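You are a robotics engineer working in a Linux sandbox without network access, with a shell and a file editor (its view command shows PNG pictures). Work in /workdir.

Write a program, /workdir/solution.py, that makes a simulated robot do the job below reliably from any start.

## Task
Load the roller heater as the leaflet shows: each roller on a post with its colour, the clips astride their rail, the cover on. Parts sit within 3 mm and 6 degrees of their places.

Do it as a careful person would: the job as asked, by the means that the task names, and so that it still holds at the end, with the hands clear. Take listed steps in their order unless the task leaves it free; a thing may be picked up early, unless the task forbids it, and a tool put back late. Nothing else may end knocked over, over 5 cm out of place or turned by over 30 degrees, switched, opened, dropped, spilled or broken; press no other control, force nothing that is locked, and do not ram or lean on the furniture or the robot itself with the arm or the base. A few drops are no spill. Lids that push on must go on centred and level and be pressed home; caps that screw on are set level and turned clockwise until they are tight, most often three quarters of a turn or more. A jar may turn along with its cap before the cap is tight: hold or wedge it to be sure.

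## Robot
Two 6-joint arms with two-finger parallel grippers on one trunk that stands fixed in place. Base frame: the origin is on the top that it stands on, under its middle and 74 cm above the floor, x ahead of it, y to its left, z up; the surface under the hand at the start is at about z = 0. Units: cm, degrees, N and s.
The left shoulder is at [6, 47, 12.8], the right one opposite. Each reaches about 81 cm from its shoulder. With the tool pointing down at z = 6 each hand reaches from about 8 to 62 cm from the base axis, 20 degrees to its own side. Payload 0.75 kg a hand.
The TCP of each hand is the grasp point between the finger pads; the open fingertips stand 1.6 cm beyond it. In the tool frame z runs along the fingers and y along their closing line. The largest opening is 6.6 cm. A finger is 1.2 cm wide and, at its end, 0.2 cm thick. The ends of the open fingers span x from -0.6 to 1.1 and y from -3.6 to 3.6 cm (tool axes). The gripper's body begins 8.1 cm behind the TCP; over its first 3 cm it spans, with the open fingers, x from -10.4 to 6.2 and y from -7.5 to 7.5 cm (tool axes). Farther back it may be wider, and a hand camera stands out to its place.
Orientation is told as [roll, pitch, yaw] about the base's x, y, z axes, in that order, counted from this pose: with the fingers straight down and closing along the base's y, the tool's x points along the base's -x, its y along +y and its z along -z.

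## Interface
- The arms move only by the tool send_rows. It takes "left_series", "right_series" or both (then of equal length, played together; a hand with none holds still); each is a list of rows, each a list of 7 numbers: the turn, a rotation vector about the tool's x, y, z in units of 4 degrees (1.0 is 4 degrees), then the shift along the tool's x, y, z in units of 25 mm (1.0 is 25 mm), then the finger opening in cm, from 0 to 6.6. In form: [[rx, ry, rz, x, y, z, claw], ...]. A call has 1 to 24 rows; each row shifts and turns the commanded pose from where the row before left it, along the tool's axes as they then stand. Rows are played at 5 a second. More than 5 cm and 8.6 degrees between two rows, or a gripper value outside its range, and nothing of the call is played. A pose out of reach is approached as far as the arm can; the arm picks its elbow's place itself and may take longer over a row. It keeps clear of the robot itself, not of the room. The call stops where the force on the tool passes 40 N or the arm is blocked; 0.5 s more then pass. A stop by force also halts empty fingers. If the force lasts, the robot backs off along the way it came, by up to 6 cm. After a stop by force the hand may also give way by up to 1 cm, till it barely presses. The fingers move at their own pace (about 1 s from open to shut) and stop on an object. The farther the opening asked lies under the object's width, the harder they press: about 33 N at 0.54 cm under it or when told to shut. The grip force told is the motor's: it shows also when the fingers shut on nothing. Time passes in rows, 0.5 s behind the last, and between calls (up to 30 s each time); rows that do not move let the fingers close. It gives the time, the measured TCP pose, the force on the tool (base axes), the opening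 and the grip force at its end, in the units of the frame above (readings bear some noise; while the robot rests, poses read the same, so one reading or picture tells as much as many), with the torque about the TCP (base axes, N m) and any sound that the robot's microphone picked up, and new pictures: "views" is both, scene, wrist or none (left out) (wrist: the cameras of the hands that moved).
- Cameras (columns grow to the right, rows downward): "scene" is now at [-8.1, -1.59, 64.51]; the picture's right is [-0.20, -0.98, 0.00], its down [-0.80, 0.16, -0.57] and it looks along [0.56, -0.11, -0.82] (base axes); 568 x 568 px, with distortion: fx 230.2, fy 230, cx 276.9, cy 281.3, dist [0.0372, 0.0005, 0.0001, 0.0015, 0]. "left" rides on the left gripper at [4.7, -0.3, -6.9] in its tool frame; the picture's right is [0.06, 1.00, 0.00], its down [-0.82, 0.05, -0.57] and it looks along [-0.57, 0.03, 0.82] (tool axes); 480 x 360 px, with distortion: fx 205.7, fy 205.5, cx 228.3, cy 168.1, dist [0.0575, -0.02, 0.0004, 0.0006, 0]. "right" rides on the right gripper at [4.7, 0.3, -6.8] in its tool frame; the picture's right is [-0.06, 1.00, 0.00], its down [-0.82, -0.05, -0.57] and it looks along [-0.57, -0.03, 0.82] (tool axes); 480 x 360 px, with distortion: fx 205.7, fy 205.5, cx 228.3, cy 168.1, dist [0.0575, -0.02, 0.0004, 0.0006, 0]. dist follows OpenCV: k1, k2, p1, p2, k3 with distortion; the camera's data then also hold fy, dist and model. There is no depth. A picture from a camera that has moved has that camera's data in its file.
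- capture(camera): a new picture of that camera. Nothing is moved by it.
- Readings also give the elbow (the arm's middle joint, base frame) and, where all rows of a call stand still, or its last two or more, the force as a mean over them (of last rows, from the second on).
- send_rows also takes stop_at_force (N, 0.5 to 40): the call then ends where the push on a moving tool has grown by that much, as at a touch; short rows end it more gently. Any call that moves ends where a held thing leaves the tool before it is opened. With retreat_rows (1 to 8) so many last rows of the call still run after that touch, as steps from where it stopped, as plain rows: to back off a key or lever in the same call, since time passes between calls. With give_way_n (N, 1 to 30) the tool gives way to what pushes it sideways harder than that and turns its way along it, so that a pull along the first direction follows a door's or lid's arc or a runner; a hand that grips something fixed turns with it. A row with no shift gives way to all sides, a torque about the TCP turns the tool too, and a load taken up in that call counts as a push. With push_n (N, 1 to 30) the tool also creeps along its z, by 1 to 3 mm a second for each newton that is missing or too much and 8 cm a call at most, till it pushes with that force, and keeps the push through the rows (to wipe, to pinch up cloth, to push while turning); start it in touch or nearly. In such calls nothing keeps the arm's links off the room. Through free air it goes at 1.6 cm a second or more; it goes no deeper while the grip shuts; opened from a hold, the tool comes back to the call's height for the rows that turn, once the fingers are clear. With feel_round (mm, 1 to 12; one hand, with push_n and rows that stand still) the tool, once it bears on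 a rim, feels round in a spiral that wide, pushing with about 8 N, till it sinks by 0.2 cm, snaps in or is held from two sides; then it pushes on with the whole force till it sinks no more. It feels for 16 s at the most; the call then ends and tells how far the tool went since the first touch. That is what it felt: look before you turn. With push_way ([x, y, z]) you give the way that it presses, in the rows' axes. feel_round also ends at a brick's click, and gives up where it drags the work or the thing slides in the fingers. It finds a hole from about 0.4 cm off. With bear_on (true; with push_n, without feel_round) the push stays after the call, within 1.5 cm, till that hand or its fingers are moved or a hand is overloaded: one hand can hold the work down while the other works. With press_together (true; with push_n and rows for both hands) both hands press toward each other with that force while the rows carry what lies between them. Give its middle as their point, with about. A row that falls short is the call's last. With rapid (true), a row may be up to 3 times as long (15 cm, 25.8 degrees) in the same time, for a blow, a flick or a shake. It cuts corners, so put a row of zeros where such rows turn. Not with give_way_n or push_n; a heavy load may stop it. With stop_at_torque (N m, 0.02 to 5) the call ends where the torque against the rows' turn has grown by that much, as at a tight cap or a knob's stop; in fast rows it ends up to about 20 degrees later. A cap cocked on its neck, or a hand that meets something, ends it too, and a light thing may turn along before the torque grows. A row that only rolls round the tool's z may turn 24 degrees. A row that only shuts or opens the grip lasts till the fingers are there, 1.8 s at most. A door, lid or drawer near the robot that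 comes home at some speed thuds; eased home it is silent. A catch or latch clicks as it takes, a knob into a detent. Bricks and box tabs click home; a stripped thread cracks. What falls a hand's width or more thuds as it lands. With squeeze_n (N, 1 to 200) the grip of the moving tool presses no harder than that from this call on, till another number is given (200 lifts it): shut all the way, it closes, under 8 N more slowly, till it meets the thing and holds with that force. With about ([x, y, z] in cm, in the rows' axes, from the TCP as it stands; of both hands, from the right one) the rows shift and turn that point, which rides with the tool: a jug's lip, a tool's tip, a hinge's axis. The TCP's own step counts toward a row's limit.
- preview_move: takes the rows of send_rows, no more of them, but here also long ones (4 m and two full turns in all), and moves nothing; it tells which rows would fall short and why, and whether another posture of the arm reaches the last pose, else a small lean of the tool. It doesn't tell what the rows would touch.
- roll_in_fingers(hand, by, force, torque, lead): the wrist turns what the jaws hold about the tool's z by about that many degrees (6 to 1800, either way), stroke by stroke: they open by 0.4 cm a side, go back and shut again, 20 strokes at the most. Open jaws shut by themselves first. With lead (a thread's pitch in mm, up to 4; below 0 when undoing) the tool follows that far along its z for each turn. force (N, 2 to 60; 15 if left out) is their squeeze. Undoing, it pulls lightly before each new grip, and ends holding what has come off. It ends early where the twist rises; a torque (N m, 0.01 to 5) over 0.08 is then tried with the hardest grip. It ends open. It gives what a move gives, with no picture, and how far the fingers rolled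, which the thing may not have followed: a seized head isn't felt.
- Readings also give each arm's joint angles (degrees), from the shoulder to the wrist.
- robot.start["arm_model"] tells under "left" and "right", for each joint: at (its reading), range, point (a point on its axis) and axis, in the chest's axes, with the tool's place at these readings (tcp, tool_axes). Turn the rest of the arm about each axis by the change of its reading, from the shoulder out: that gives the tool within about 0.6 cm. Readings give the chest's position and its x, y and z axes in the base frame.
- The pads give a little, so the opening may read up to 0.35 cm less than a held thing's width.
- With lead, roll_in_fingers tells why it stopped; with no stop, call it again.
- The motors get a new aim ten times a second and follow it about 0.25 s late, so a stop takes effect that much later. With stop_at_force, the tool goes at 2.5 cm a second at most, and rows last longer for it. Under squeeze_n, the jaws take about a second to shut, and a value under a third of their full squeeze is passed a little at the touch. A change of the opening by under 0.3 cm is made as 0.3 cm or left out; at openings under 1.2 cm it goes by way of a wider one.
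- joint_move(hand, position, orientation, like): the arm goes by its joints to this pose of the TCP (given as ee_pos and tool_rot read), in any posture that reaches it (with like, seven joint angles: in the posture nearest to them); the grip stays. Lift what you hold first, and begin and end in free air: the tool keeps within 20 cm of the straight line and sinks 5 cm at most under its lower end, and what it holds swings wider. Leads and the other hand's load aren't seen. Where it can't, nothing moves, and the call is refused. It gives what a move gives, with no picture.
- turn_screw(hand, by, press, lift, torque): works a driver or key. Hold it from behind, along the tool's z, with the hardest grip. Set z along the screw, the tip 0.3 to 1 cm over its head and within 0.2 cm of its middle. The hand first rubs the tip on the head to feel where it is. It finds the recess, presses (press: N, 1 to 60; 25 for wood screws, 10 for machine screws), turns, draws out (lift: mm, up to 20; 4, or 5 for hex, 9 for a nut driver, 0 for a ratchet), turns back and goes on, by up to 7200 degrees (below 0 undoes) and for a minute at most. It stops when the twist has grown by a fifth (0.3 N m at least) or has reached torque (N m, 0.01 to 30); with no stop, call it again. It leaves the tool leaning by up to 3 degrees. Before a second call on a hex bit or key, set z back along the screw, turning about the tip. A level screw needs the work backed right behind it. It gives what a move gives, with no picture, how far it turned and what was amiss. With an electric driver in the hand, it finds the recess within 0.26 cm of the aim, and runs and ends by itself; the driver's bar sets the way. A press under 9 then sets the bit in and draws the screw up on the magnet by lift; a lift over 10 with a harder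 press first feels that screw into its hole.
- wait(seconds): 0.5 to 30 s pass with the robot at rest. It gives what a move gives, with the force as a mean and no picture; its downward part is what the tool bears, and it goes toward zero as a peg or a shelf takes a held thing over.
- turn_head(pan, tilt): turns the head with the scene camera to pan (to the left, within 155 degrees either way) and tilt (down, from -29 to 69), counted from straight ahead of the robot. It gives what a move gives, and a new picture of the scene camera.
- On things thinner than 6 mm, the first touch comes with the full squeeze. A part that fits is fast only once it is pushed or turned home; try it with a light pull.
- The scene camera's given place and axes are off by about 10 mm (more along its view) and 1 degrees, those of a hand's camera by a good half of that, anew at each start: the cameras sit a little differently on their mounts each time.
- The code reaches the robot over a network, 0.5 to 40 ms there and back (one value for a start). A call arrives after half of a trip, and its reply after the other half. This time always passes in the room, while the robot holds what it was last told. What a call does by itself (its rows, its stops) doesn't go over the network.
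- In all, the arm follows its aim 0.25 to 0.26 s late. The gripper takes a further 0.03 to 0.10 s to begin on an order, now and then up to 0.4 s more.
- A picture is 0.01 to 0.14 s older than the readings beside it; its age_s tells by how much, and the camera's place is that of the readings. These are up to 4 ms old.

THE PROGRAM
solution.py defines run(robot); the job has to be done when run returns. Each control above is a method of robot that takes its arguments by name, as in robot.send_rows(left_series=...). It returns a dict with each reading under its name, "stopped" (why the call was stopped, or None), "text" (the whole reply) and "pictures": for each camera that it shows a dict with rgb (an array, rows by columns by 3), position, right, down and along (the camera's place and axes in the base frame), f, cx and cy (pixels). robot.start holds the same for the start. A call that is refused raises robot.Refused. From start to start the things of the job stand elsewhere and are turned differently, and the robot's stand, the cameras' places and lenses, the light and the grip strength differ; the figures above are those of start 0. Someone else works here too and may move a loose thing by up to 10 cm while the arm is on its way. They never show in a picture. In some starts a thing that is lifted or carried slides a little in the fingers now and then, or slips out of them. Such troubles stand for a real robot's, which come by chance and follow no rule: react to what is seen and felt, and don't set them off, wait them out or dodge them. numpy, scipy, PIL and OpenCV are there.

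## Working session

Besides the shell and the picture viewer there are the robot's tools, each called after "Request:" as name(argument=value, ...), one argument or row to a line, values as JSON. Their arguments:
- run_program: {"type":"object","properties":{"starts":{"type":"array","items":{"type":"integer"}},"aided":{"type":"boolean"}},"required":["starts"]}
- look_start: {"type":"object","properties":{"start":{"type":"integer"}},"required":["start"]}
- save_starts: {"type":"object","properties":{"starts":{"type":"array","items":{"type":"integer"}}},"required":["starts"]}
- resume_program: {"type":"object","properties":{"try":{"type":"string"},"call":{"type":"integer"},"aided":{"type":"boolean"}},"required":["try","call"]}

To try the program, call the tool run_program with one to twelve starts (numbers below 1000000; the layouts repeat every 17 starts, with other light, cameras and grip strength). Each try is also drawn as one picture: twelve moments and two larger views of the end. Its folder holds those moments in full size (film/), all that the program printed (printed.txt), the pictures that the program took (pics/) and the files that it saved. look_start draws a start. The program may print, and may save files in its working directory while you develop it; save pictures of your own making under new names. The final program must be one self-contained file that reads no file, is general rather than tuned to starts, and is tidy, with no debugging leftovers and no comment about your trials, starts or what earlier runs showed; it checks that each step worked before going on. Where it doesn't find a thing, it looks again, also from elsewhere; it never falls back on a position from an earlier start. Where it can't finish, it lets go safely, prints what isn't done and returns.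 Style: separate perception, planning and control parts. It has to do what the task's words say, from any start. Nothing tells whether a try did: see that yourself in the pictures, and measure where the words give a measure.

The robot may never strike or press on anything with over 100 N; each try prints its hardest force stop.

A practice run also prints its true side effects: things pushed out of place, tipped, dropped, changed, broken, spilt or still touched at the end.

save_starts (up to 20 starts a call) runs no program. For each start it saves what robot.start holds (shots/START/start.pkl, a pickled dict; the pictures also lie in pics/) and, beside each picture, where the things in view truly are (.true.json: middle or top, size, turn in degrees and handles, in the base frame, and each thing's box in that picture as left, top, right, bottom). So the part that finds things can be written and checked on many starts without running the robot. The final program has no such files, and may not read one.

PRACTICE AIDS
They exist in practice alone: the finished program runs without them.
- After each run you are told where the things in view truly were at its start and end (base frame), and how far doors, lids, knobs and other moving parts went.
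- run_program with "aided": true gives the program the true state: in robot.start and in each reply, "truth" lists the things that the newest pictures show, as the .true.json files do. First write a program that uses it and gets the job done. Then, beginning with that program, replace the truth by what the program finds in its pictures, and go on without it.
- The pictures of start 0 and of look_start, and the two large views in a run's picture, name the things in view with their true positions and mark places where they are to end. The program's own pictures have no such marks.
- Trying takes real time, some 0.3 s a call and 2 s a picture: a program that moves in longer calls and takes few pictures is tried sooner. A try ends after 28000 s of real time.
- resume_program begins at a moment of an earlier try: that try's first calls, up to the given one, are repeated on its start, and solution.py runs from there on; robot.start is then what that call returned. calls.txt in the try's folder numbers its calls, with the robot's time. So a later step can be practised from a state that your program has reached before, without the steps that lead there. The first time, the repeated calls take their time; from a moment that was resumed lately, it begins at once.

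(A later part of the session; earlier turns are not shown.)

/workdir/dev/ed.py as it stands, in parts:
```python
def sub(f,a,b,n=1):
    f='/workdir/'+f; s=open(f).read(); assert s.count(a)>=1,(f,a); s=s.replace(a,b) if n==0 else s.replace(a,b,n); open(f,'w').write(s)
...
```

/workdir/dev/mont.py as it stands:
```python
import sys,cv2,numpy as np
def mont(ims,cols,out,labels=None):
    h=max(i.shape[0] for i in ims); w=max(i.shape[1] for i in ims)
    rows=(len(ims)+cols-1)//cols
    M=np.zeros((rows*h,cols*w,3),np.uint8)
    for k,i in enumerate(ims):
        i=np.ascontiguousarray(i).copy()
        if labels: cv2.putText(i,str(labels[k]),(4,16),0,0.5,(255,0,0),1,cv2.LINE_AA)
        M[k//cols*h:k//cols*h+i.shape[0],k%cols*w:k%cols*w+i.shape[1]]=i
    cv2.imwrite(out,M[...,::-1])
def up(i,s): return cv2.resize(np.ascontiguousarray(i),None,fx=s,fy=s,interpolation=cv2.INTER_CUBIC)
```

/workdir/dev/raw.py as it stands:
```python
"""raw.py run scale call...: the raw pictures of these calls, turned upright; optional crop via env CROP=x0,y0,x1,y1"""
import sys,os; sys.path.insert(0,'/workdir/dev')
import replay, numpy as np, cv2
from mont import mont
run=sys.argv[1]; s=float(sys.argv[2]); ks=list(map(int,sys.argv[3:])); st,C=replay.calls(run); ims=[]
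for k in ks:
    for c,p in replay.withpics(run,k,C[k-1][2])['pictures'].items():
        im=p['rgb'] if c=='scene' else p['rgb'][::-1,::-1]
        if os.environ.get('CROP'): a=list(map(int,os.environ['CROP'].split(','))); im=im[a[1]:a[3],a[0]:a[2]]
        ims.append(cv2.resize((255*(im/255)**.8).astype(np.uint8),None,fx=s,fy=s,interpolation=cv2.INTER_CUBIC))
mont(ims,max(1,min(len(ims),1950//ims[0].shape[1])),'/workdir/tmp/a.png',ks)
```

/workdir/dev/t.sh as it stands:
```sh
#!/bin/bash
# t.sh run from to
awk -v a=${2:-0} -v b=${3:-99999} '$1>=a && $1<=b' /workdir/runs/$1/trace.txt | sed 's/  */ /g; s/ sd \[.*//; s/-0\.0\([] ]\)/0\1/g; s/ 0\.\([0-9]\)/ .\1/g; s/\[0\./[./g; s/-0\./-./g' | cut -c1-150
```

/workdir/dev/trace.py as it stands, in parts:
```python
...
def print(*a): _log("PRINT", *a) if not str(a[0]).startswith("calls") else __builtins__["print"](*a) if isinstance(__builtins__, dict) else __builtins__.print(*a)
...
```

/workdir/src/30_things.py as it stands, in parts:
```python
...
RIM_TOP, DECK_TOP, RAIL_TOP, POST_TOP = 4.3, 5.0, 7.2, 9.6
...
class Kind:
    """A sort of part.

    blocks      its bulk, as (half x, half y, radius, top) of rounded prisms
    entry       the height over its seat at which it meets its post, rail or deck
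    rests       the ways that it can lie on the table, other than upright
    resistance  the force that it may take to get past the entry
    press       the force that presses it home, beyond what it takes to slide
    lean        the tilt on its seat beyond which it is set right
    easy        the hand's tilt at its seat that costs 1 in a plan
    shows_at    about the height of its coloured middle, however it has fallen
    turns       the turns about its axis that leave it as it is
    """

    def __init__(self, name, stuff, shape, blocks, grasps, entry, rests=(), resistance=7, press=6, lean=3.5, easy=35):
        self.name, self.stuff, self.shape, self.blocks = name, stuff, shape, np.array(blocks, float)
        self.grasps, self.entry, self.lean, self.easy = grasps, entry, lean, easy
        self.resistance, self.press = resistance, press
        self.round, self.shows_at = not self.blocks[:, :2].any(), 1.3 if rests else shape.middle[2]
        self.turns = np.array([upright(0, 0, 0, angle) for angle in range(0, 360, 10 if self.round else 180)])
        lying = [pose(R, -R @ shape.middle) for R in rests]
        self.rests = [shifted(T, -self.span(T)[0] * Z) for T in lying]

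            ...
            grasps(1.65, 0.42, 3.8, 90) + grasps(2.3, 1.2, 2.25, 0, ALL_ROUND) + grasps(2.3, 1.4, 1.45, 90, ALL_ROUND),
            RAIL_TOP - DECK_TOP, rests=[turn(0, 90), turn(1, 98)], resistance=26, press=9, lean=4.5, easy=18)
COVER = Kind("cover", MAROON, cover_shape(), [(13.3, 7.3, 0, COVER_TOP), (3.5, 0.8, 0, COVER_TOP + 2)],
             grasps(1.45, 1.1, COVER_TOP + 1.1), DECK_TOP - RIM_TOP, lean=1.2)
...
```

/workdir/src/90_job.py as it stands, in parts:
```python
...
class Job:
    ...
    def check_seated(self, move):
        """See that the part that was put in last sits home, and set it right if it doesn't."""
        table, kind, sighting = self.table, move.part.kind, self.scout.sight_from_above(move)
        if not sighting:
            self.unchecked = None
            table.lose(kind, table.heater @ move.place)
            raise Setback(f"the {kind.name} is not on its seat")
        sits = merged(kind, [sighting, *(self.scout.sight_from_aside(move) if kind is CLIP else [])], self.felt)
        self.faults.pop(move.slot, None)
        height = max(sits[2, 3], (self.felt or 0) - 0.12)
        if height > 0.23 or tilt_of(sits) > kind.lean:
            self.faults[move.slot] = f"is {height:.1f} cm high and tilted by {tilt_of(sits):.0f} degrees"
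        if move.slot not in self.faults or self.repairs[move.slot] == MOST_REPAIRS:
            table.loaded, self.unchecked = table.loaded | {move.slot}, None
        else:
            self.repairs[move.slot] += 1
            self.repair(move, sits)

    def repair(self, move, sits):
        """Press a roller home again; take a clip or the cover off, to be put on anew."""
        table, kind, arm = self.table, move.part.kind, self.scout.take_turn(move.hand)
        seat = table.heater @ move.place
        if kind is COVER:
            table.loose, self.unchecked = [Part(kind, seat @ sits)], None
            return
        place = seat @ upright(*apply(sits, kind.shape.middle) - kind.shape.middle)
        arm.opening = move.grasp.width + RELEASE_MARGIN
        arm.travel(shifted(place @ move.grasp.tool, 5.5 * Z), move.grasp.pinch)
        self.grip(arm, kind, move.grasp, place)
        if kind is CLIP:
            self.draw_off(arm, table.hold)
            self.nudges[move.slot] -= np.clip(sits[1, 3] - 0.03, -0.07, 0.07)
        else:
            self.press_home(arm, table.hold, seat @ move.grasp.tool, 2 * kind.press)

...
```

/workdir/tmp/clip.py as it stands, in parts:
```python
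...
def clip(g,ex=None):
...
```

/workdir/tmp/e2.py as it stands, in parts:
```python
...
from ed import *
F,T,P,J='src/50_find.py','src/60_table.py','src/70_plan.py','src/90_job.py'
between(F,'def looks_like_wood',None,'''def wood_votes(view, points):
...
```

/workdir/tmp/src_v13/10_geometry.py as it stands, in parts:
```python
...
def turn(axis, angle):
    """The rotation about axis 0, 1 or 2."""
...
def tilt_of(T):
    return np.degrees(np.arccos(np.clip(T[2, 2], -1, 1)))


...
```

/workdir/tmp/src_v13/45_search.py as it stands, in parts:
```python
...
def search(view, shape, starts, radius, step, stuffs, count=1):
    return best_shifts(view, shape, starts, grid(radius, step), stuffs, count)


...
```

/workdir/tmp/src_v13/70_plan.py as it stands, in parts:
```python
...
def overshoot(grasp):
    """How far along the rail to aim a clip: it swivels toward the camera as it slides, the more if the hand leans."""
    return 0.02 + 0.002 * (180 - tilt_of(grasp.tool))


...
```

```bash
cd /workdir && python3 - <<'E'
import subprocess,os
E
CROP=100,40,400,300 python3 dev/raw.py 045_start130 2.1 643 679 681 && cp tmp/a.png tmp/b.png; CROP=100,40,400,300 python3 dev/raw.py 045_start135 2.1 585 587 660
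```

```text
(no output)
```

View /workdir/tmp/b.png

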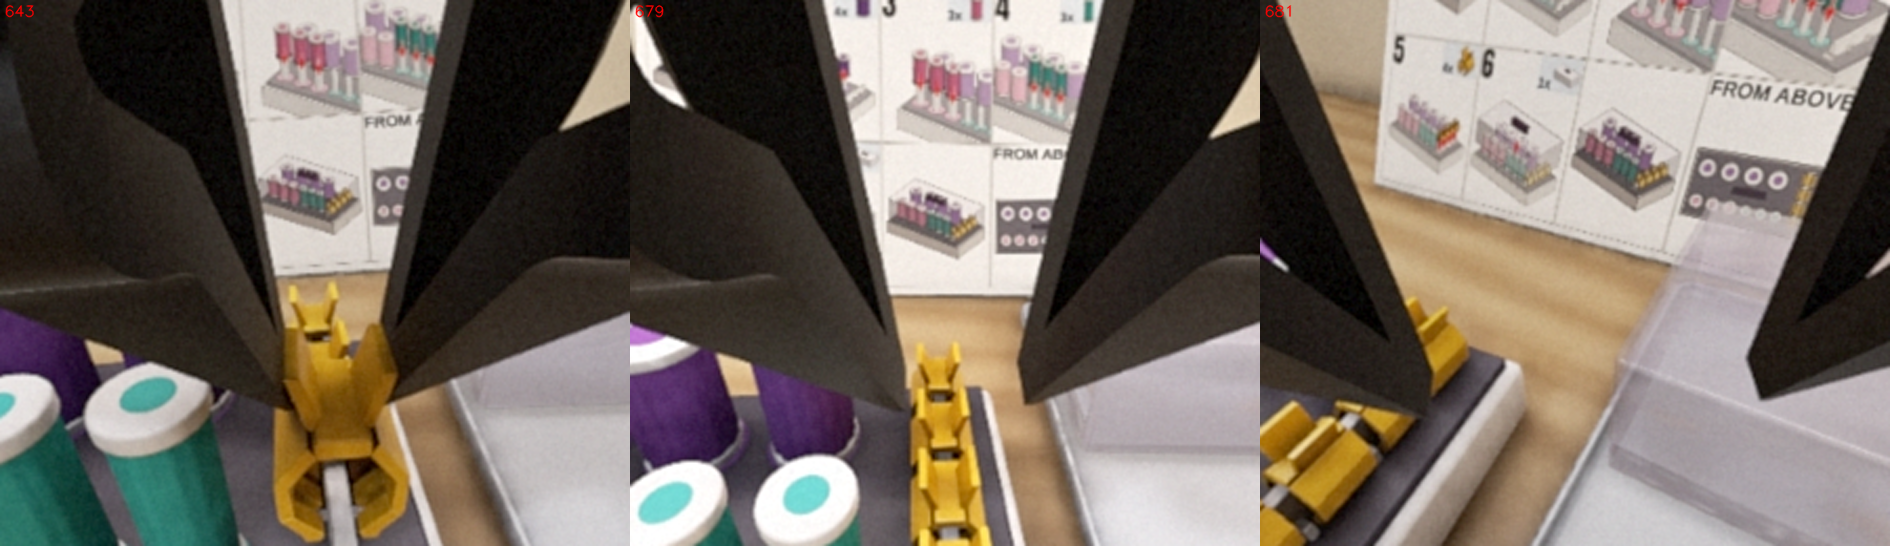

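View /workdir/tmp/a.png

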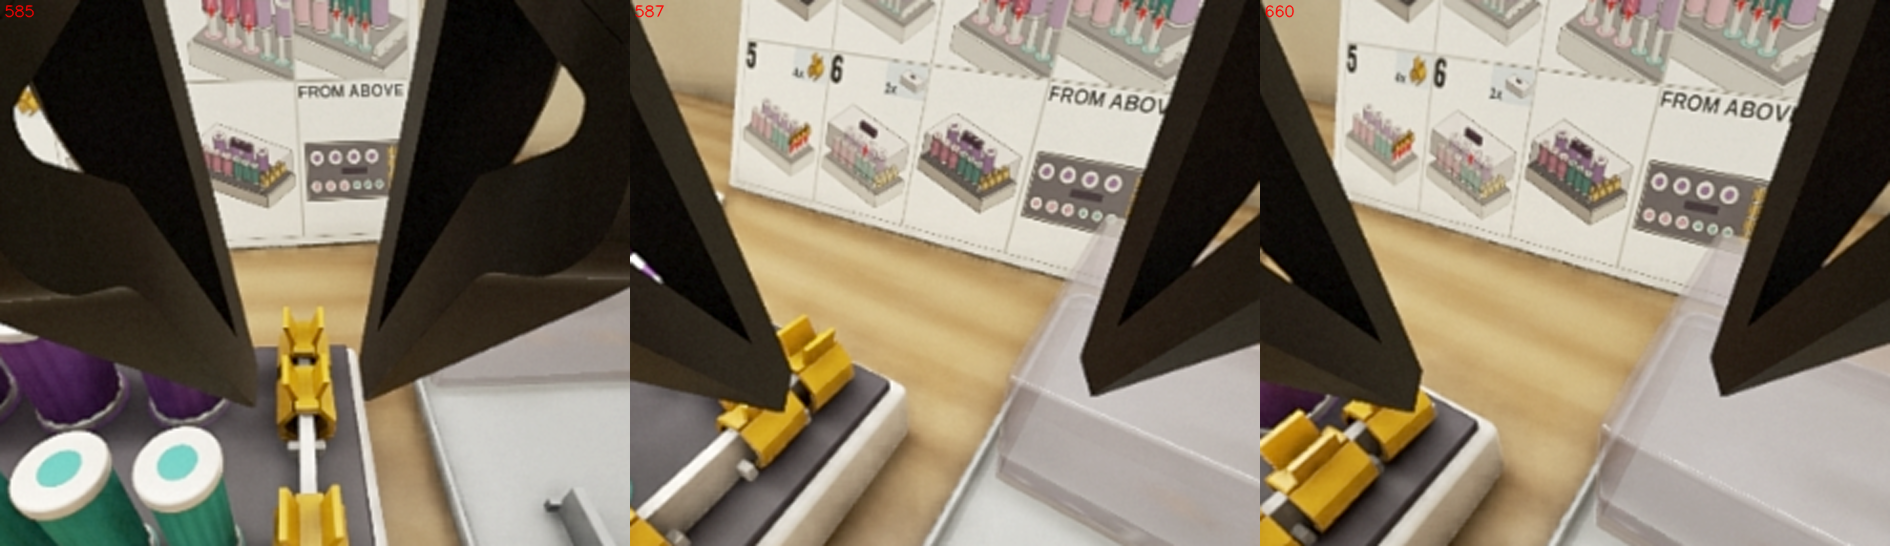

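```bash
cd /workdir && CROP=60,200,330,360 python3 dev/raw.py 045_start130 3.5 679 681 && cp tmp/a.png tmp/b.png; CROP=0,200,270,360 python3 dev/raw.py 045_start135 3.5 587 660; python3 - <<'E'
import cv2,numpy as np
a=cv2.imread('/workdir/tmp/a.png');b=cv2.imread('/workdir/tmp/b.png')
cv2.imwrite('/workdir/tmp/a.png',np.vstack([b,a]))
E
```

```text
(no output)
```

View /workdir/tmp/a.png

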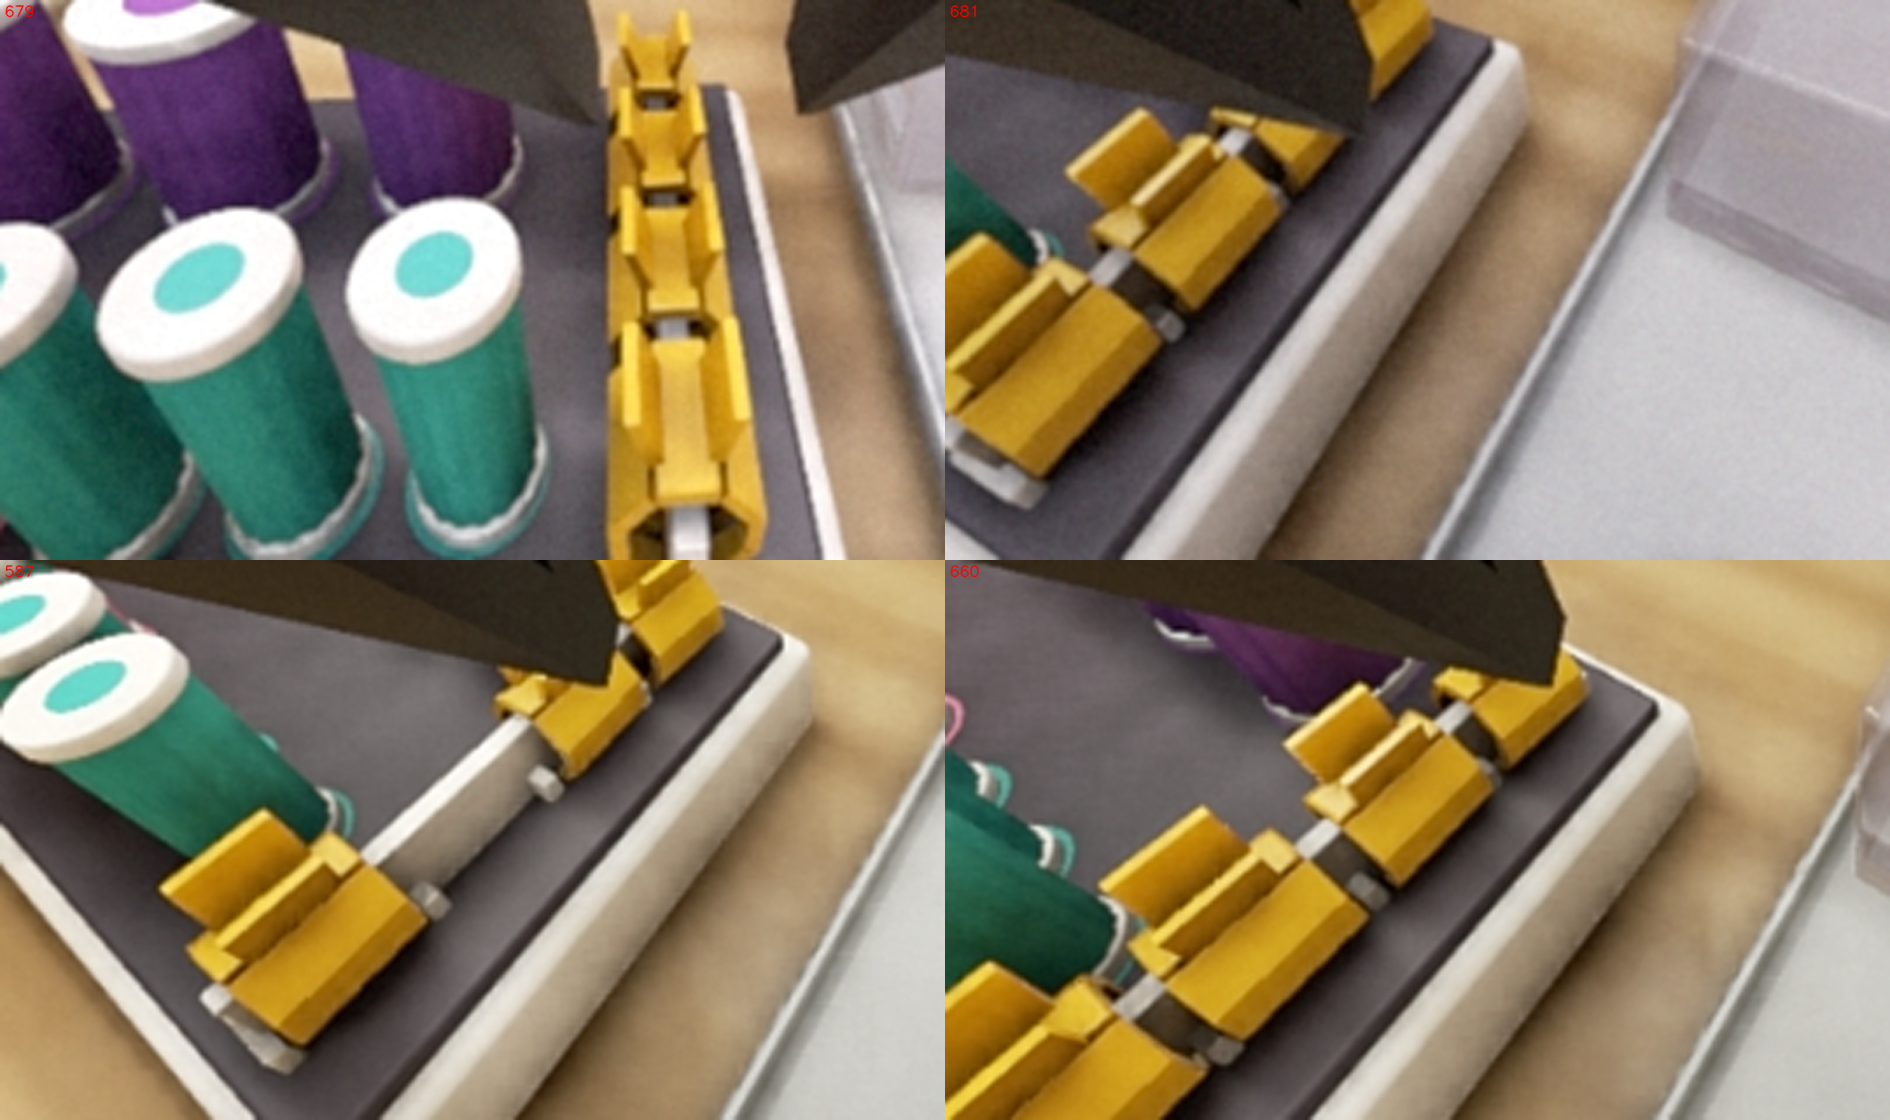

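```bash
cd /workdir && cat tmp/seen.py; for r in 040 041 042 043 044; do python3 tmp/seen.py $r 2>/dev/null| cut -c1-72; done | awk '/^==/{name=$2;next}{print name, $0}' > tmp/a.txt; python3 - <<'E'
import re
rows=[]
for l in open('/workdir/tmp/a.txt'):
    m=re.search(r'felt(\S+) => z(\S+) y(\S+) x\S+ t(\S+),',l)
    if m: rows.append((float(m[2]),l.strip()))
rows.sort()
print(len(rows))
for z,l in rows:
    if z>0.03: print(l[:90])
E
```

```text
import glob,re,sys,numpy as np
N=r'(-?[\d.]+)'
for f in sorted(sum((glob.glob('runs/%s*/trace.txt'%p) for p in sys.argv[1:]),[])):
    print('==',f.split('/')[1]); seen=[]; slide=None; hist=[]; pitch=side=None
    for l in open(f):
        m=re.search(r"PLAN .*'clip', 'held'.*pitch (\d+)",l)
        if m: pitch=m[1]
        m=re.search(r'sidestep \[\S+ (\S+)',l)
        if m: side=m[1]
        m=re.search(r'pressed to .* max (\d+)',l)
        if m: hist.append(m[1])
        m=re.search(r'SEEN (1[0-3]) (None|\[%s %s \S+\]\[%s %s %s\] eye \[%s %s \S+\])'%((N,)*7),l)
        if m: seen.append('None' if m[2]=='None' else '(%s|y%s z%s e%s,%s)'%(m[3],m[6],m[7],m[8],m[9]))
        m=re.search(r'^\s*(\d+)\s+SITS (1[0-3]) \[%s %s \S+\]\[%s %s %s\] n \d felt (\S+)'%((N,)*5),l)
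        if m:
            s='%s s%s p%s a%s F%s felt%s => z%s y%s x%s t%s,%s  %s'%(m[1],m[2],pitch,side,'/'.join(hist[-3:-1]),m[8],m[7],m[6],m[5],m[3],m[4],''.join(seen))
            print(re.sub(r'(?<!\d)0\.','.',s).replace('-.0,','0,').replace('-.0)','0)')); seen=[]
102
043_start125 633 s11 p8 a.09 F8/8 felt.16 => z.04 y.01 x.02 t-4.2,-.4  (-.9|y-.13 z.7
044_start121 475 s10 p0 a-.03 F12/12 felt.18 => z.05 y.02 x-.11 t-1.3,2.9  (.5|y.02 z
043_start127 1463 s10 p8 a.08 F17/17 felt.13 => z.06 y.05 x-.04 t-3.4,.6  (-4.4|y-.10
043_start121 1069 s12 p8 a.06 F7/8 felt.17 => z.08 y.02 x-.02 t-6.1,.2  (-2.9|y-.06 z
043_start121 1368 s13 p8 a-.04 F11/13 felt.19 => z.08 y.05 x-.05 t-6.3,2.1  (-5.2|y-.
043_start125 742 s12 p0 a.07 F10/13 felt.24 => z.08 y-.03 x.09 t-3.7,-1.5  (-2.6|y-.0
043_start127 866 s12 p16 a-.09 F5/5 felt.16 => z.08 y.06 x-.01 t-7.4,.3  (-6.4|y-.21
043_start127 594 s13 p24 a.14 F9/9 felt.02 => z.09 y-.03 x.00 t-5.4,-.4  (-4.2|y-.04
044_start127 1162 s12 p16 a-.09 F8/11 felt.08 => z.09 y.05 x.03 t-.5,.3  (.4|y.01 z.4
043_start125 886 s13 p0 a.01 F17/23 feltNone => z.10 y-.02 x.05 t-4.8,-1.4  (-3.6|y-.
044_start124 626 s10 p8 a.09 F6/9 felt.06 => z.11 y.08 x-.03 t-.2,1.5  (.4|y.08 z.21
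043_start124 1230 s13 p16 a-.12 F12/12 felt.05 => z.12 y-.03 x.03 t-7.2,.0  (-5.6|y-.
043_start121 1269 s13 p8 a-.05 F10/13 felt.23 => z.14 y.04 x.00 t-7.5,.2  (-6.2|y-.08
043_start124 1464 s13 p16 a-.12 F12/12 felt.07 => z.14 y-.02 x.02 t-8.1,-.4  (-6.6|y-
043_start121 1321 s13 p8 a-.04 F10/23 felt.26 => z.15 y-.00 x-.04 t-9.4,1.9  (-8.2|y-
043_start124 1405 s13 p16 a-.12 F10/11 felt.06 => z.15 y.03 x.02 t-7.8,.0  (-7.1|y-.0
043_start124 1179 s13 p16 a-.12 F12/12 felt.14 => z.19 y.01 x.01 t-9.6,.8  (-7.9|y-.0
043_start124 1349 s13 p16 a-.13 F7/7 felt.16 => z.19 y.07 x-.00 t-8.9,.3  (-4.9|y.01
043_start124 1124 s13 p16 a-.12 F13/13 felt.08 => z.20 y-.00 x.00 t-10.8,-.6  (-4.8|y
043_start124 1290 s13 p16 a-.13 F16/16 felt.11 => z.20 y-.04 x.00 t-10.3,1.3  (-5.5|y
043_start127 1051 s12 p16 a-.08 F10/25 felt.43 => z.21 y.05 x.01 t-4.4,-.6  (-6.0|y-.
043_start121 1018 s12 p8 a.08 F9/26 felt.4 => z.35 y-.06 x.01 t-8.8,-.7  (-9.0|y-.19
043_start127 816 s12 p16 a-.09 F9/23 felt.45 => z.37 y-.01 x.00 t-5.0,.1  (-6.0|y-.29
043_start127 981 s12 p16 a-.10 F9/27 felt.45 => z.38 y-.12 x-.03 t-6.9,.8  (-5.9|y-.3
043_start124 794 s12 p0 a.00 F16/27 felt.54 => z.45 y-.12 x-.01 t-5.1,-.0  (-4.7|y-.1
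043_start121 767 s11 p8 a.02 F9/27 felt.51 => z.46 y-.16 x-.06 t-8.5,.6  (-7.6|y-.29
044_start124 905 s13 p24 a-.08 F13/26 felt.39 => z.48 y-.28 x.02 t-7.5,.1  (-3.1|y-.3
044_start127 956 s12 p16 a.09 F18/10 feltNone => z.48 y.29 x.04 t.8,-.4  (.4|y-.03 z1
043_start121 586 s10 p0 a.04 F13/27 felt.61 => z.49 y-.03 x-.06 t-1.9,2.2  (-1.3|y-.1
043_start124 565 s10 p16 a-.03 F8/15 feltNone => z.50 y-.13 x.01 t-4.7,-.6  (-3.9|y-.
043_start121 1217 s13 p8 a.03 F11/26 felt.6 => z.51 y-.21 x-.06 t-7.9,1.7  (-5.7|y-.3
043_start127 1404 s10 p8 a-.01 F16/26 felt.52 => z.52 y-.20 x.01 t-5.3,-.5  (-2.6|y-.
044_start121 609 s11 p8 a-.05 F8/28 felt.53 => z.52 y.09 x-.04 t1.4,1.3  (1.0|y-.00 z
043_start127 1233 s11 p0 a-.13 F17/12 feltNone => z.54 y-.06 x-.02 t-1.4,1.3  (-1.6|y
043_start124 1069 s13 p16 a.00 F9/27 felt.44 => z.55 y-.17 x.00 t-5.6,.6  (-4.9|y-.24
043_start127 541 s13 p24 a.06 F9/17 felt.73 => z.55 y-.19 x-.05 t-6.2,1.0  (-7.0|y-.2
043_start127 1175 s11 p0 a-.03 F11/17 feltNone => z.57 y.22 x.03 t4.5,.8  (3.2|y.08 z
044_start124 1075 s13 p8 a-.19 F27/9 feltNone => z.66 y.17 x.03 t-2.5,-1.0  (-2.3|y.0
044_start124 1153 s13 p0 a.17 F13/27 felt.7 => z.67 y.14 x.01 t-.5,-.2  (-.0|y.17 z.5
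044_start124 988 s13 p8 a-.23 F11/27 felt.7 => z.68 y.17 x.05 t-2.7,-2.0  (-2.6|y.03
043_start124 894 s12 p0 a-.30 F17/27 feltNone => z.81 y.34 x-.03 t-3.9,.6  (-3.0|y.24
043_start124 874 s12 p0 a-.30 F17/27 felt.79 => z.84 y.23 x-.00 t-4.1,-.0  (-3.0|y.17
043_start124 819 s12 p0 a.00 F16/27 feltNone => z1.11 y-.54 x-.01 t-9.2,-.7  (-8.7|y-
043_start124 947 s12 p0 a-.30 F17/27 feltNone => z1.25 y.33 x.02 t-5.2,.1  (-5.2|y.33
043_start124 920 s12 p0 a-.30 F17/27 feltNone => z1.42 y.42 x-.00 t-1.9,-.8  (-1.9|y.
```

```bash
cd /workdir && for r in 040 041 042 043 044 045; do python3 tmp/seen.py $r 2>/dev/null| cut -c1-72; done | awk '/^==/{name=$2;next}{print name, $0}' > tmp/a.txt; python3 - <<'E'
import re,collections,numpy as np
seen=set(); D=collections.defaultdict(list)
for l in open('/workdir/tmp/a.txt'):
    m=re.search(r'^(\S+) \d+ s(\d+) p(\d+) a(\S+) F(\d+)/\S+ felt(\S+) => z(\S+) y(\S+) x\S+ t(\S+),',l)
    if not m or (m[1],m[2]) in seen: continue
    seen.add((m[1],m[2]))
    D[int(m[3])].append((m[1][:3],abs(float(m[4])),float(m[7]),float(m[8]),float(m[9]),int(m[5])))
for p in sorted(D):
    ok=np.array([d[1:] for d in D[p] if d[2]<.135]); bad=[d for d in D[p] if d[2]>=.135]
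    print(p,len(ok),'aim %.2f y %.3f+-%.3f tilt %.1f+-%.1f foot y %.3f'%(ok[:,0].mean(),ok[:,2].mean(),ok[:,2].std(),ok[:,3].mean(),ok[:,3].std(),0),'bad',bad)
E
python3 tmp/seen.py 040 | head -5; python3 tmp/seen.py 042 | head
```

```text
0 21 aim 0.02 y 0.061+-0.051 tilt -0.8+-1.4 foot y 0.000 bad [('043', 0.0, 0.45, -0.12, -5.1, 16)]
8 25 aim 0.03 y 0.060+-0.048 tilt -1.2+-1.0 foot y 0.000 bad [('044', 0.05, 0.52, 0.09, 1.4, 8)]
16 9 aim 0.04 y 0.039+-0.055 tilt -0.8+-0.7 foot y 0.000 bad [('043', 0.0, 0.55, -0.17, -5.6, 9), ('045', 0.05, 0.43, -0.0, -2.5, 16), ('045', 0.05, 0.17, 0.03, -1.6, 14)]
24 5 aim 0.06 y 0.026+-0.075 tilt 0.0+-0.4 foot y 0.000 bad [('044', 0.08, 0.48, -0.28, -7.5, 13), ('045', 0.07, 0.58, -0.07, -2.8, 12), ('045', 0.07, 0.23, -0.02, -2.1, 22)]
== 040_start110
== 040_start112
== 040_start113
== 040_start114
== 040_start116
== 042_start119
== 042_start120
== 042_start121
== 042_start122
== 042_start123
== 042_start124
== 042_start125
== 042_start126
== 042_start127
```

```bash
cd /workdir && python3 - <<'E'
import sys; sys.path.insert(0,'dev')
from ed import *
sub('src/70_plan.py',"return 0.02 + 0.002 * (180 - tilt_of(grasp.tool))","return 0.02 + 0.0002 * (180 - tilt_of(grasp.tool)) ** 2")
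sub('src/30_things.py',"""    lean        the tilt on its seat beyond which it is set right
""","""    proud       the height over its seat beyond which it is set right
    lean        the tilt on its seat beyond which it is set right
""")
sub('src/30_things.py',"""    def __init__(self, name, stuff, shape, blocks, grasps, entry, rests=(), resistance=7, press=6, lean=3.5, easy=35):
        self.name, self.stuff, self.shape, self.blocks = name, stuff, shape, np.array(blocks, float)
        self.grasps, self.entry, self.lean, self.easy = grasps, entry, lean, easy
        self.resistance, self.press = resistance, press
""","""    def __init__(self, name, stuff, shape, blocks, grasps, entry, rests=(),
                 resistance=7, press=6, proud=0.23, lean=3.5, easy=35):
        self.name, self.stuff, self.shape, self.blocks = name, stuff, shape, np.array(blocks, float)
        self.grasps, self.entry, self.resistance, self.press = grasps, entry, resistance, press
        self.proud, self.lean, self.easy = proud, lean, easy
""")
sub('src/30_things.py',"""            RAIL_TOP - DECK_TOP, rests=[turn(0, 90), turn(1, 98)], resistance=26, press=9, lean=4.5, easy=18)""",
"""            RAIL_TOP - DECK_TOP, rests=[turn(0, 90), turn(1, 98)],
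            resistance=26, press=9, proud=0.13, lean=4.5, easy=18)""")
sub('src/90_job.py',"if height > 0.23 or","if height > kind.proud or")
sub('src/90_job.py',"np.clip(sits[1, 3] - 0.03, -0.07, 0.07)","np.clip(2 * (sits[1, 3] - 0.06), -0.07, 0.07)")
E
dev/tx.sh 045_start132 'PLAN|SETB|STOP|SITS|fallen|SURVEY|note' | awk '$1>=440' | cut -c1-210
```

```text
 448 PLAN ('left', 'small green roller', 'held', 'grasp', 0, 'pitch 8', 'slot', 9, '[6.7 -3.8 5.0]', 'tilt 0', 'cost .4')
 469 SITS 9 [-.1 -.3 0][.03 -.03 -.01] n 1 felt -.1
 469 PLAN ('right', 'clip', '[25.6 -26.7 2.4]', 'grasp', 3, 'pitch 24', 'slot', 10, '[10.4 -4.5 5.0]', 'tilt 0', 'cost 5.9')
 479 SETBACK a clip is not where it was
 481 SURVEY
 489 fallen clip 4 near [25.5 -26.5 1.8] None
 489 PLAN ('right', 'clip', '[23.3 -43.1 2.4]', 'grasp', 3, 'pitch 24', 'slot', 10, '[10.4 -4.5 5.0]', 'tilt 0', 'cost 6.5')
 492 SETBACK a clip has moved
 493 PLAN ('right', 'clip', '[23.2 -42.8 2.2]', 'grasp', 2, 'pitch 16', 'slot', 10, '[10.4 -4.5 5.0]', 'tilt 0', 'cost 6.6')
 507 PLAN ('right', 'clip', 'held', 'grasp', 0, 'pitch 16', 'slot', 10, '[10.4 -4.5 5.0]', 'tilt 0', 'cost 5.9')
 556 SITS 10 [.3 .3 .4][-.04 -.01 -.06] n 2 felt -.04
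 556 PLAN ('right', 'clip', '[26.6 -34.2 2.4]', 'grasp', 2, 'pitch 16', 'slot', 11, '[10.4 -1.5 5.0]', 'tilt 0', 'cost 3.4')
 572 PLAN ('right', 'clip', 'held', 'grasp', 0, 'pitch 16', 'slot', 11, '[10.4 -1.5 5.0]', 'tilt 0', 'cost 2.2')
 612 SITS 11 [-1.5 -.4 -.8][.02 .08 -.06] n 2 felt .04
 612 PLAN ('right', 'clip', '[32.1 -25.3 2.4]', 'grasp', 2, 'pitch 16', 'slot', 12, '[10.4 1.5 5.0]', 'tilt 0', 'cost 3.7')
 621 SETBACK a clip is not where it was
 623 SURVEY
 631 fallen clip 4 near [32.1 -25.3 1.8] ('[32.57 -24.89 1.60]', 'z', '[.76 .64 -.12]', 'x', '[-.07 -.10 -.99]')
 631 PLAN None
 631 SETBACK no hand can bring the next part to its place
 632 SURVEY
 642 PLAN ('right', 'clip', '[32.1 -25.3 2.4]', 'grasp', 2, 'pitch 16', 'slot', 12, '[10.4 1.5 5.0]', 'tilt 0', 'cost 6.9')
 651 SETBACK a clip is not where it was
 653 SURVEY
 661 fallen clip 4 near [32.1 -25.3 1.8] ('[32.56 -24.88 1.64]', 'z', '[.75 .65 -.12]', 'x', '[-.08 -.10 -.99]')
 661 PLAN None
 661 SETBACK no hand can bring the next part to its place
 662 SURVEY
 672 PLAN ('right', 'clip', '[32.2 -25.3 2.4]', 'grasp', 2, 'pitch 16', 'slot', 12, '[10.4 1.5 5.0]', 'tilt 0', 'cost 9.4')
 681 SETBACK a clip is not where it was
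 683 SURVEY
 691 fallen clip 4 near [32.2 -25.4 1.8] ('[32.58 -24.89 1.61]', 'z', '[.76 .63 -.13]', 'x', '[-.07 -.11 -.99]')
 691 PLAN None
 691 SETBACK no hand can bring the next part to its place
 692 SURVEY
 702 PLAN ('right', 'clip', '[32.1 -25.3 2.4]', 'grasp', 23, 'pitch 15', 'slot', None, '[16.0 -10.0 .0]', 'tilt 0', 'cost 10.1')
 716 PLAN ('right', 'clip', 'held', 'grasp', 0, 'pitch 15', 'slot', None, '[16.0 -10.0 .0]', 'tilt 0', 'cost 7.7')
 729 PLAN ('right', 'clip', '[16.0 -9.9 1.7]', 'grasp', 1, 'pitch 8', 'slot', 12, '[10.4 1.5 5.0]', 'tilt 0', 'cost 1.4')
 738 SETBACK a clip has moved
 740 SURVEY
 748 fallen clip 4 near [16.2 -10.0 1.8] ('[16.46 -9.42 1.29]', 'z', '[.73 .68 -.10]', 'x', '[-.09 -.05 -.99]')
 748 PLAN ('right', 'clip', '[16.5 -9.4 1.3]', 'grasp', 31, 'pitch 95', 'slot', None, '[16.1 -14.0 1.5]', 'tilt 98', 'cost 13.4')
 763 PLAN ('right', 'clip', 'held', 'grasp', 0, 'pitch 95', 'slot', None, '[18.1 -12.0 1.5]', 'tilt 98', 'cost 12.1')
 776 PLAN ('right', 'clip', '[33.2 -21.9 2.4]', 'grasp', 23, 'pitch 15', 'slot', None, '[26.0 -14.0 .0]', 'tilt 0', 'cost 9.2')
 791 PLAN ('right', 'clip', 'held', 'grasp', 0, 'pitch 15', 'slot', None, '[26.0 -14.0 .0]', 'tilt 0', 'cost 7.8')
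 803 PLAN ('right', 'clip', '[26.0 -13.9 1.9]', 'grasp', 1, 'pitch 8', 'slot', 12, '[10.4 1.5 5.0]', 'tilt 0', 'cost 1.5')
 817 PLAN ('right', 'clip', 'held', 'grasp', 0, 'pitch 8', 'slot', 12, '[10.4 1.5 5.0]', 'tilt 0', 'cost 1.2')
 868 SITS 12 [-1.8 -1.9 -.8][.05 .07 -.00] n 2 felt .06
 868 PLAN ('right', 'clip', '[16.2 -12.0 1.2]', 'grasp', 27, 'pitch 55', 'slot', None, '[16.0 -10.0 .0]', 'tilt 0', 'cost 13.3')
 881 PLAN ('right', 'clip', 'held', 'grasp', 0, 'pitch 55', 'slot', None, '[16.0 -10.0 .0]', 'tilt 0', 'cost 10.3')
 893 PLAN ('right', 'clip', '[16.1 -9.6 1.9]', 'grasp', 1, 'pitch 8', 'slot', 13, '[10.4 4.5 5.0]', 'tilt 0', 'cost 1.0')
 907 PLAN ('right', 'clip', 'held', 'grasp', 0, 'pitch 8', 'slot', 13, '[10.4 4.5 5.0]', 'tilt 0', 'cost .9')
 946 SITS 13 [-1.1 -1.0 .1][-.02 .10 -.00] n 2 felt .06
 946 PLAN ('right', 'cover', '[43.5 -33.4 9.6]', 'grasp', 2, 'pitch 16', 'slot', 14, '[.0 .0 4.3]', 'tilt 0', 'cost 4.6')
 958 PLAN ('right', 'cover', 'held', 'grasp', 0, 'pitch 16', 'slot', 14, '[.0 .0 4.3]', 'tilt 0', 'cost 4.2')
 973 SITS 14 [-.4 .1 -.1][-.03 -.14 -.05] n 1 felt -.06
```

```bash
cd /workdir && dev/t.sh 045_start132 469 490 | cut -c1-170; dev/t.sh 045_start132 612 652 | cut -c1-170; grep -n "picture\|views" runs/045_start132/calls.txt | awk -F: '$1>465 && $1<660' | cut -c1-40 | tr '\n' ' ' | cut -c1-1500
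```

```text
 469 fit heater 230/251 s0.00 at [33.01 .65 .04] yaw 147.0 tilt .1 d [-.1 -.1 -.1][-.02 .00 .04]
 469 fit small green roller 51/54 s0.87 at [29.42 7.49 5.22] yaw -43.0 tilt .2 d [-.1 -.3 0][-.04 -.02 .17]
 469 SEEN 9 [-.1 -.3 0][-.04 -.02 .17] eye [-.4 .0 .9]
 469 SITS 9 [-.1 -.3 0][.03 -.03 -.01] n 1 felt -.1
 469 PLAN ('right', 'clip', '[25.6 -26.7 2.4]', 'grasp', 3, 'pitch 24', 'slot', 10, '[10.4 -4.5 5.0]', 'tilt 0', 'cost 5.9')
 469 PARK
 470 go l [24.08 44.79 26.03] miss [-.2 .5 -.1] [-.08 .21 -.03] b0.0 F [8 -2 5] w 2.85
 470 PICK
 471 go r [25.49 -31.91 15.90] miss [.1 .2 .3] [-.11 .17 -.17] b0.0 F [0 -2 6] w 3.5
 472 find clip 117/158 s0.80 at [25.48 -26.47 .26] yaw -2.7 tilt .2 d [-.1 .1 .3][-.18 .19 -.24]
 473 go r [25.42 -26.45 15.65] miss [.0 .4 .2] [.06 -.02 -.16] b0.0 F [-7 -6 -5] w 3.5
 474 go r [25.45 -26.25 11.05] miss [0 .3 .1] [.03 -.22 -.25] b0.2 F [1 1 5] w 3.5
 475 go r [25.55 -26.43 8.82] miss [.2 .0 .1] [-.07 -.04 -.09] b0.4 F [1 1 5] w 3.5
 476 go r [25.59 -26.51 7.73] miss [-.1 .1 .0] [-.11 .05 -.00] b0.3 F [1 1 6] w 3.5
 477 go r [25.43 -26.40 6.97] miss [.1 .2 -.1] [.05 -.07 .07] b0.3 F [2 -0 6] w 3.5
 478 go r [25.39 -26.45 6.28] miss [.2 -.3 -.4] [.09 -.01 .05] b0.3 F [0 1 6] w 3.5
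 479 find clip NONE
 479 SETBACK a clip is not where it was
 479 PRINT a clip is not where it was
 479 RECOVER
 480 go r [25.81 -25.89 14.84] miss [-.4 .9 .4] [-.31 -.05 -.34] b0.0 F [2 2 -8] w 3.5
 481 SURVEY
 481 EXAMINE
 482 go r [24.82 -31.14 17.04] miss [-.4 .2 .1] [-.14 -.02 -.04] b0.0 F [-3 -4 -7] w 6.6
 484 go r [30.46 -33.75 17.07] miss [.0 .4 .3] [-.19 -.12 -.07] b0.0 F [-9 -4 -4] w 6.6
 486 go r [22.32 -40.40 17.05] miss [.5 .5 -.3] [-.13 -.03 -.05] b0.0 F [10 1 2] w 6.6
 488 go r [21.91 -23.39 17.19] miss [-.3 .2 0] [-.09 -.04 -.19] b0.0 F [-6 -10 -4] w 6.6
 489 fallen clip 4 near [25.5 -26.5 1.8] None
 489 standing clip [33.3 -21.3]0.05 [32.1 -25.3]0.03 [32.4 -24.8]0.04 [26.6 -34.2]0.02 [33.4 -21.2]0.05
 489 PLAN ('right', 'clip', '[23.3 -43.1 2.4]', 'grasp', 3, 'pitch 24', 'slot', 10, '[10.4 -4.5 5.0]', 'tilt 0', 'cost 6.5')
 489 PICK
 612 fit heater 55/58 s0.00 at [33.16 .53 .03] yaw 147.1 tilt .1 d [0 -.1 .2][-.04 .08 .03]
 612 fit clip 95/114 s0.89 at [25.40 7.37 5.10] yaw -33.8 tilt 1.7 d [-1.7 -.2 -1.0][.15 .04 .05]
 612 SEEN 11 [-1.7 -.2 -1.0][.15 .04 .05] eye [.7 -.1 .7]
 612 SITS 11 [-1.5 -.4 -.8][.02 .08 -.06] n 2 felt .04
 612 PLAN ('right', 'clip', '[32.1 -25.3 2.4]', 'grasp', 2, 'pitch 16', 'slot', 12, '[10.4 1.5 5.0]', 'tilt 0', 'cost 3.7')
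 612 PICK
 613 go r [29.78 -22.56 15.88] miss [-.6 -.1 -.2] [-.06 -.41 -.10] b0.0 F [7 11 0] w 3.4
 614 find clip 61/146 s0.64 at [32.10 -25.32 .34] yaw 38.6 tilt .1 d [-.1 .0 -6.9][-.01 -.05 -.16]
 615 go r [32.04 -25.17 15.75] miss [-.2 .2 -.3] [.06 -.15 -.12] b0.0 F [-8 -8 -5] w 3.4
 616 go r [32.19 -25.00 11.02] miss [-.6 .2 .2] [-.09 -.32 -.09] b0.0 F [1 2 6] w 3.4
 617 go r [32.14 -25.19 8.82] miss [.0 .1 .1] [-.04 -.13 -.03] b0 F [1 1 6] w 3.4
 618 go r [32.14 -25.32 7.76] miss [.0 .0 -.1] [-.04 -.00 .05] b-.2 F [1 2 6] w 3.4
 619 go r [32.15 -25.35 7.10] miss [.1 .1 .0] [-.05 .03 -.04] b-.2 F [0 1 6] w 3.4
 620 go r [32.13 -25.38 6.50] miss [.0 .0 .2] [-.03 .06 -.02] b-.2 F [1 1 5] w 3.4
 621 find clip NONE
 621 standing clip [33.1 -21.7]0.00 [33.1 -21.7]0.00
 621 SETBACK a clip is not where it was
 621 PRINT a clip is not where it was
 621 RECOVER
 622 go r [32.48 -25.34 14.40] miss [-.6 .1 0] [-.16 -.25 .10] b0.0 F [1 0 -7] w 3.4
 623 SURVEY
 623 EXAMINE
 624 go r [30.29 -29.51 17.19] miss [-.2 .5 0] [-.18 -.13 -.19] b0.0 F [8 8 1] w 6.6
 626 go r [36.20 -38.98 16.81] miss [.7 -.2 .0] [.04 -.08 .19] b0.0 F [-11 1 -4] w 6.6
 628 go r [31.38 -24.26 17.17] miss [-.3 .5 0] [-.32 -.15 -.17] b0.0 F [1 1 -4] w 6.6
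 630 go r [18.09 -21.86 17.06] miss [-.7 -.5 .4] [.05 -.17 -.06] b0.0 F [1 10 2] w 6.6
 631 fallen clip 4 near [32.1 -25.3 1.8] ('[32.57 -24.89 1.60]', 'z', '[.76 .64 -.12]', 'x', '[-.07 -.10 -.99]')
 631 PLAN None
 631 SETBACK no hand can bring the next part to its place
 631 PRINT no hand can bring the next part to its place
 631 RECOVER
 632 SURVEY
 632 PARK
 633 go r [24.02 -44.82 26.08] miss [.0 .4 -.1] [-.02 -.18 -.08] b0.0 F [1 1 -7] w 6.6
 634 go l [25.96 23.39 26.00] miss [.2 .2 -.4] [-.28 -.17 .00] b0.0 F [-6 8 -6] w 6.55
 635 standing clip [33.2 -22.4]0.10 [33.2 -22.5]0.10
 635 standing cover [43.4 -33.1]0.05
 636 go l [24.78 42.43 26.18] miss [-.1 .5 .3] [-.13 .20 -.18] b0.0 F [8 -4 5] w 6.55
 638 go l [40.16 27.98 25.98] miss [.2 .4 -.3] [-.16 .01 .02] b0.0 F [-10 6 -8] w 6.55
 639 PARK
 640 go l [24.20 44.86 25.93] miss [-.1 .7 .2] [-.20 .14 .07] b0.0 F [8 -2 4] w 6.55
 641 go r [27.16 -23.58 26.21] miss [-.5 .3 .2] [-.09 .04 -.21] b0.0 F [-6 -8 -7] w 6.6
 642 standing clip [32.1 -25.3]0.05 [33.2 -21.9]0.06 [32.2 -25.3]0.05
 642 PLAN ('right', 'clip', '[32.1 -25.3 2.4]', 'grasp', 2, 'pitch 16', 'slot', 12, '[10.4 1.5 5.0]', 'tilt 0', 'cost 6.9')
 642 PICK
 643 go r [30.47 -22.44 15.87] miss [-.5 .0 -.3] [-.19 -.19 -.08] b0.0 F [1 2 6] w 3.6
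 644 find clip 69/147 s0.64 at [32.13 -25.30 .31] yaw 40.9 tilt .2 d [-.2 .1 6.6][.02 .04 -.19]
 645 go r [32.13 -25.11 15.73] miss [-.7 .2 .2] [.00 -.18 -.13] b0.0 F [8 11 3] w 3.6
 646 go r [32.17 -25.45 11.09] miss [-.4 .3 -.1] [-.04 .16 -.19] b0.0 F [0 2 6] w 3.6
 647 go r [32.33 -25.27 8.78] miss [.2 .1 .3] [-.20 -.02 .03] b0.6 F [1 1 5] w 3.6
 648 go r [32.25 -25.20 7.85] miss [-.2 .0 .0] [-.12 -.09 -.08] b0.2 F [0 2 6] w 3.6
 649 go r [32.15 -25.26 7.12] miss [-.2 .0 .2] [-.03 -.03 .03] b0.1 F [1 3 5] w 3.6
 650 go r [32.12 -25.26 6.39] miss [-.2 -.1 0] [.01 -.04 .05] b0.1 F [1 2 6] w 3.6
 651 find clip NONE
 651 standing clip [33.1 -21.7]0.00 [33.1 -21.7]0.00
 651 SETBACK a clip is not where it was
 651 PRINT a clip is not where it was
 651 RECOVER
 652 go r [32.33 -25.19 14.56] miss [-.3 .2 -.4] [.02 -.37 -.06] b0.1 F [0 -1 -8] w 3.6
```

```bash
cd /workdir && CROP=110,110,370,360 python3 dev/raw.py 045_start132 2.4 472 479 614 621 625 629
```

```text
(no output)
```

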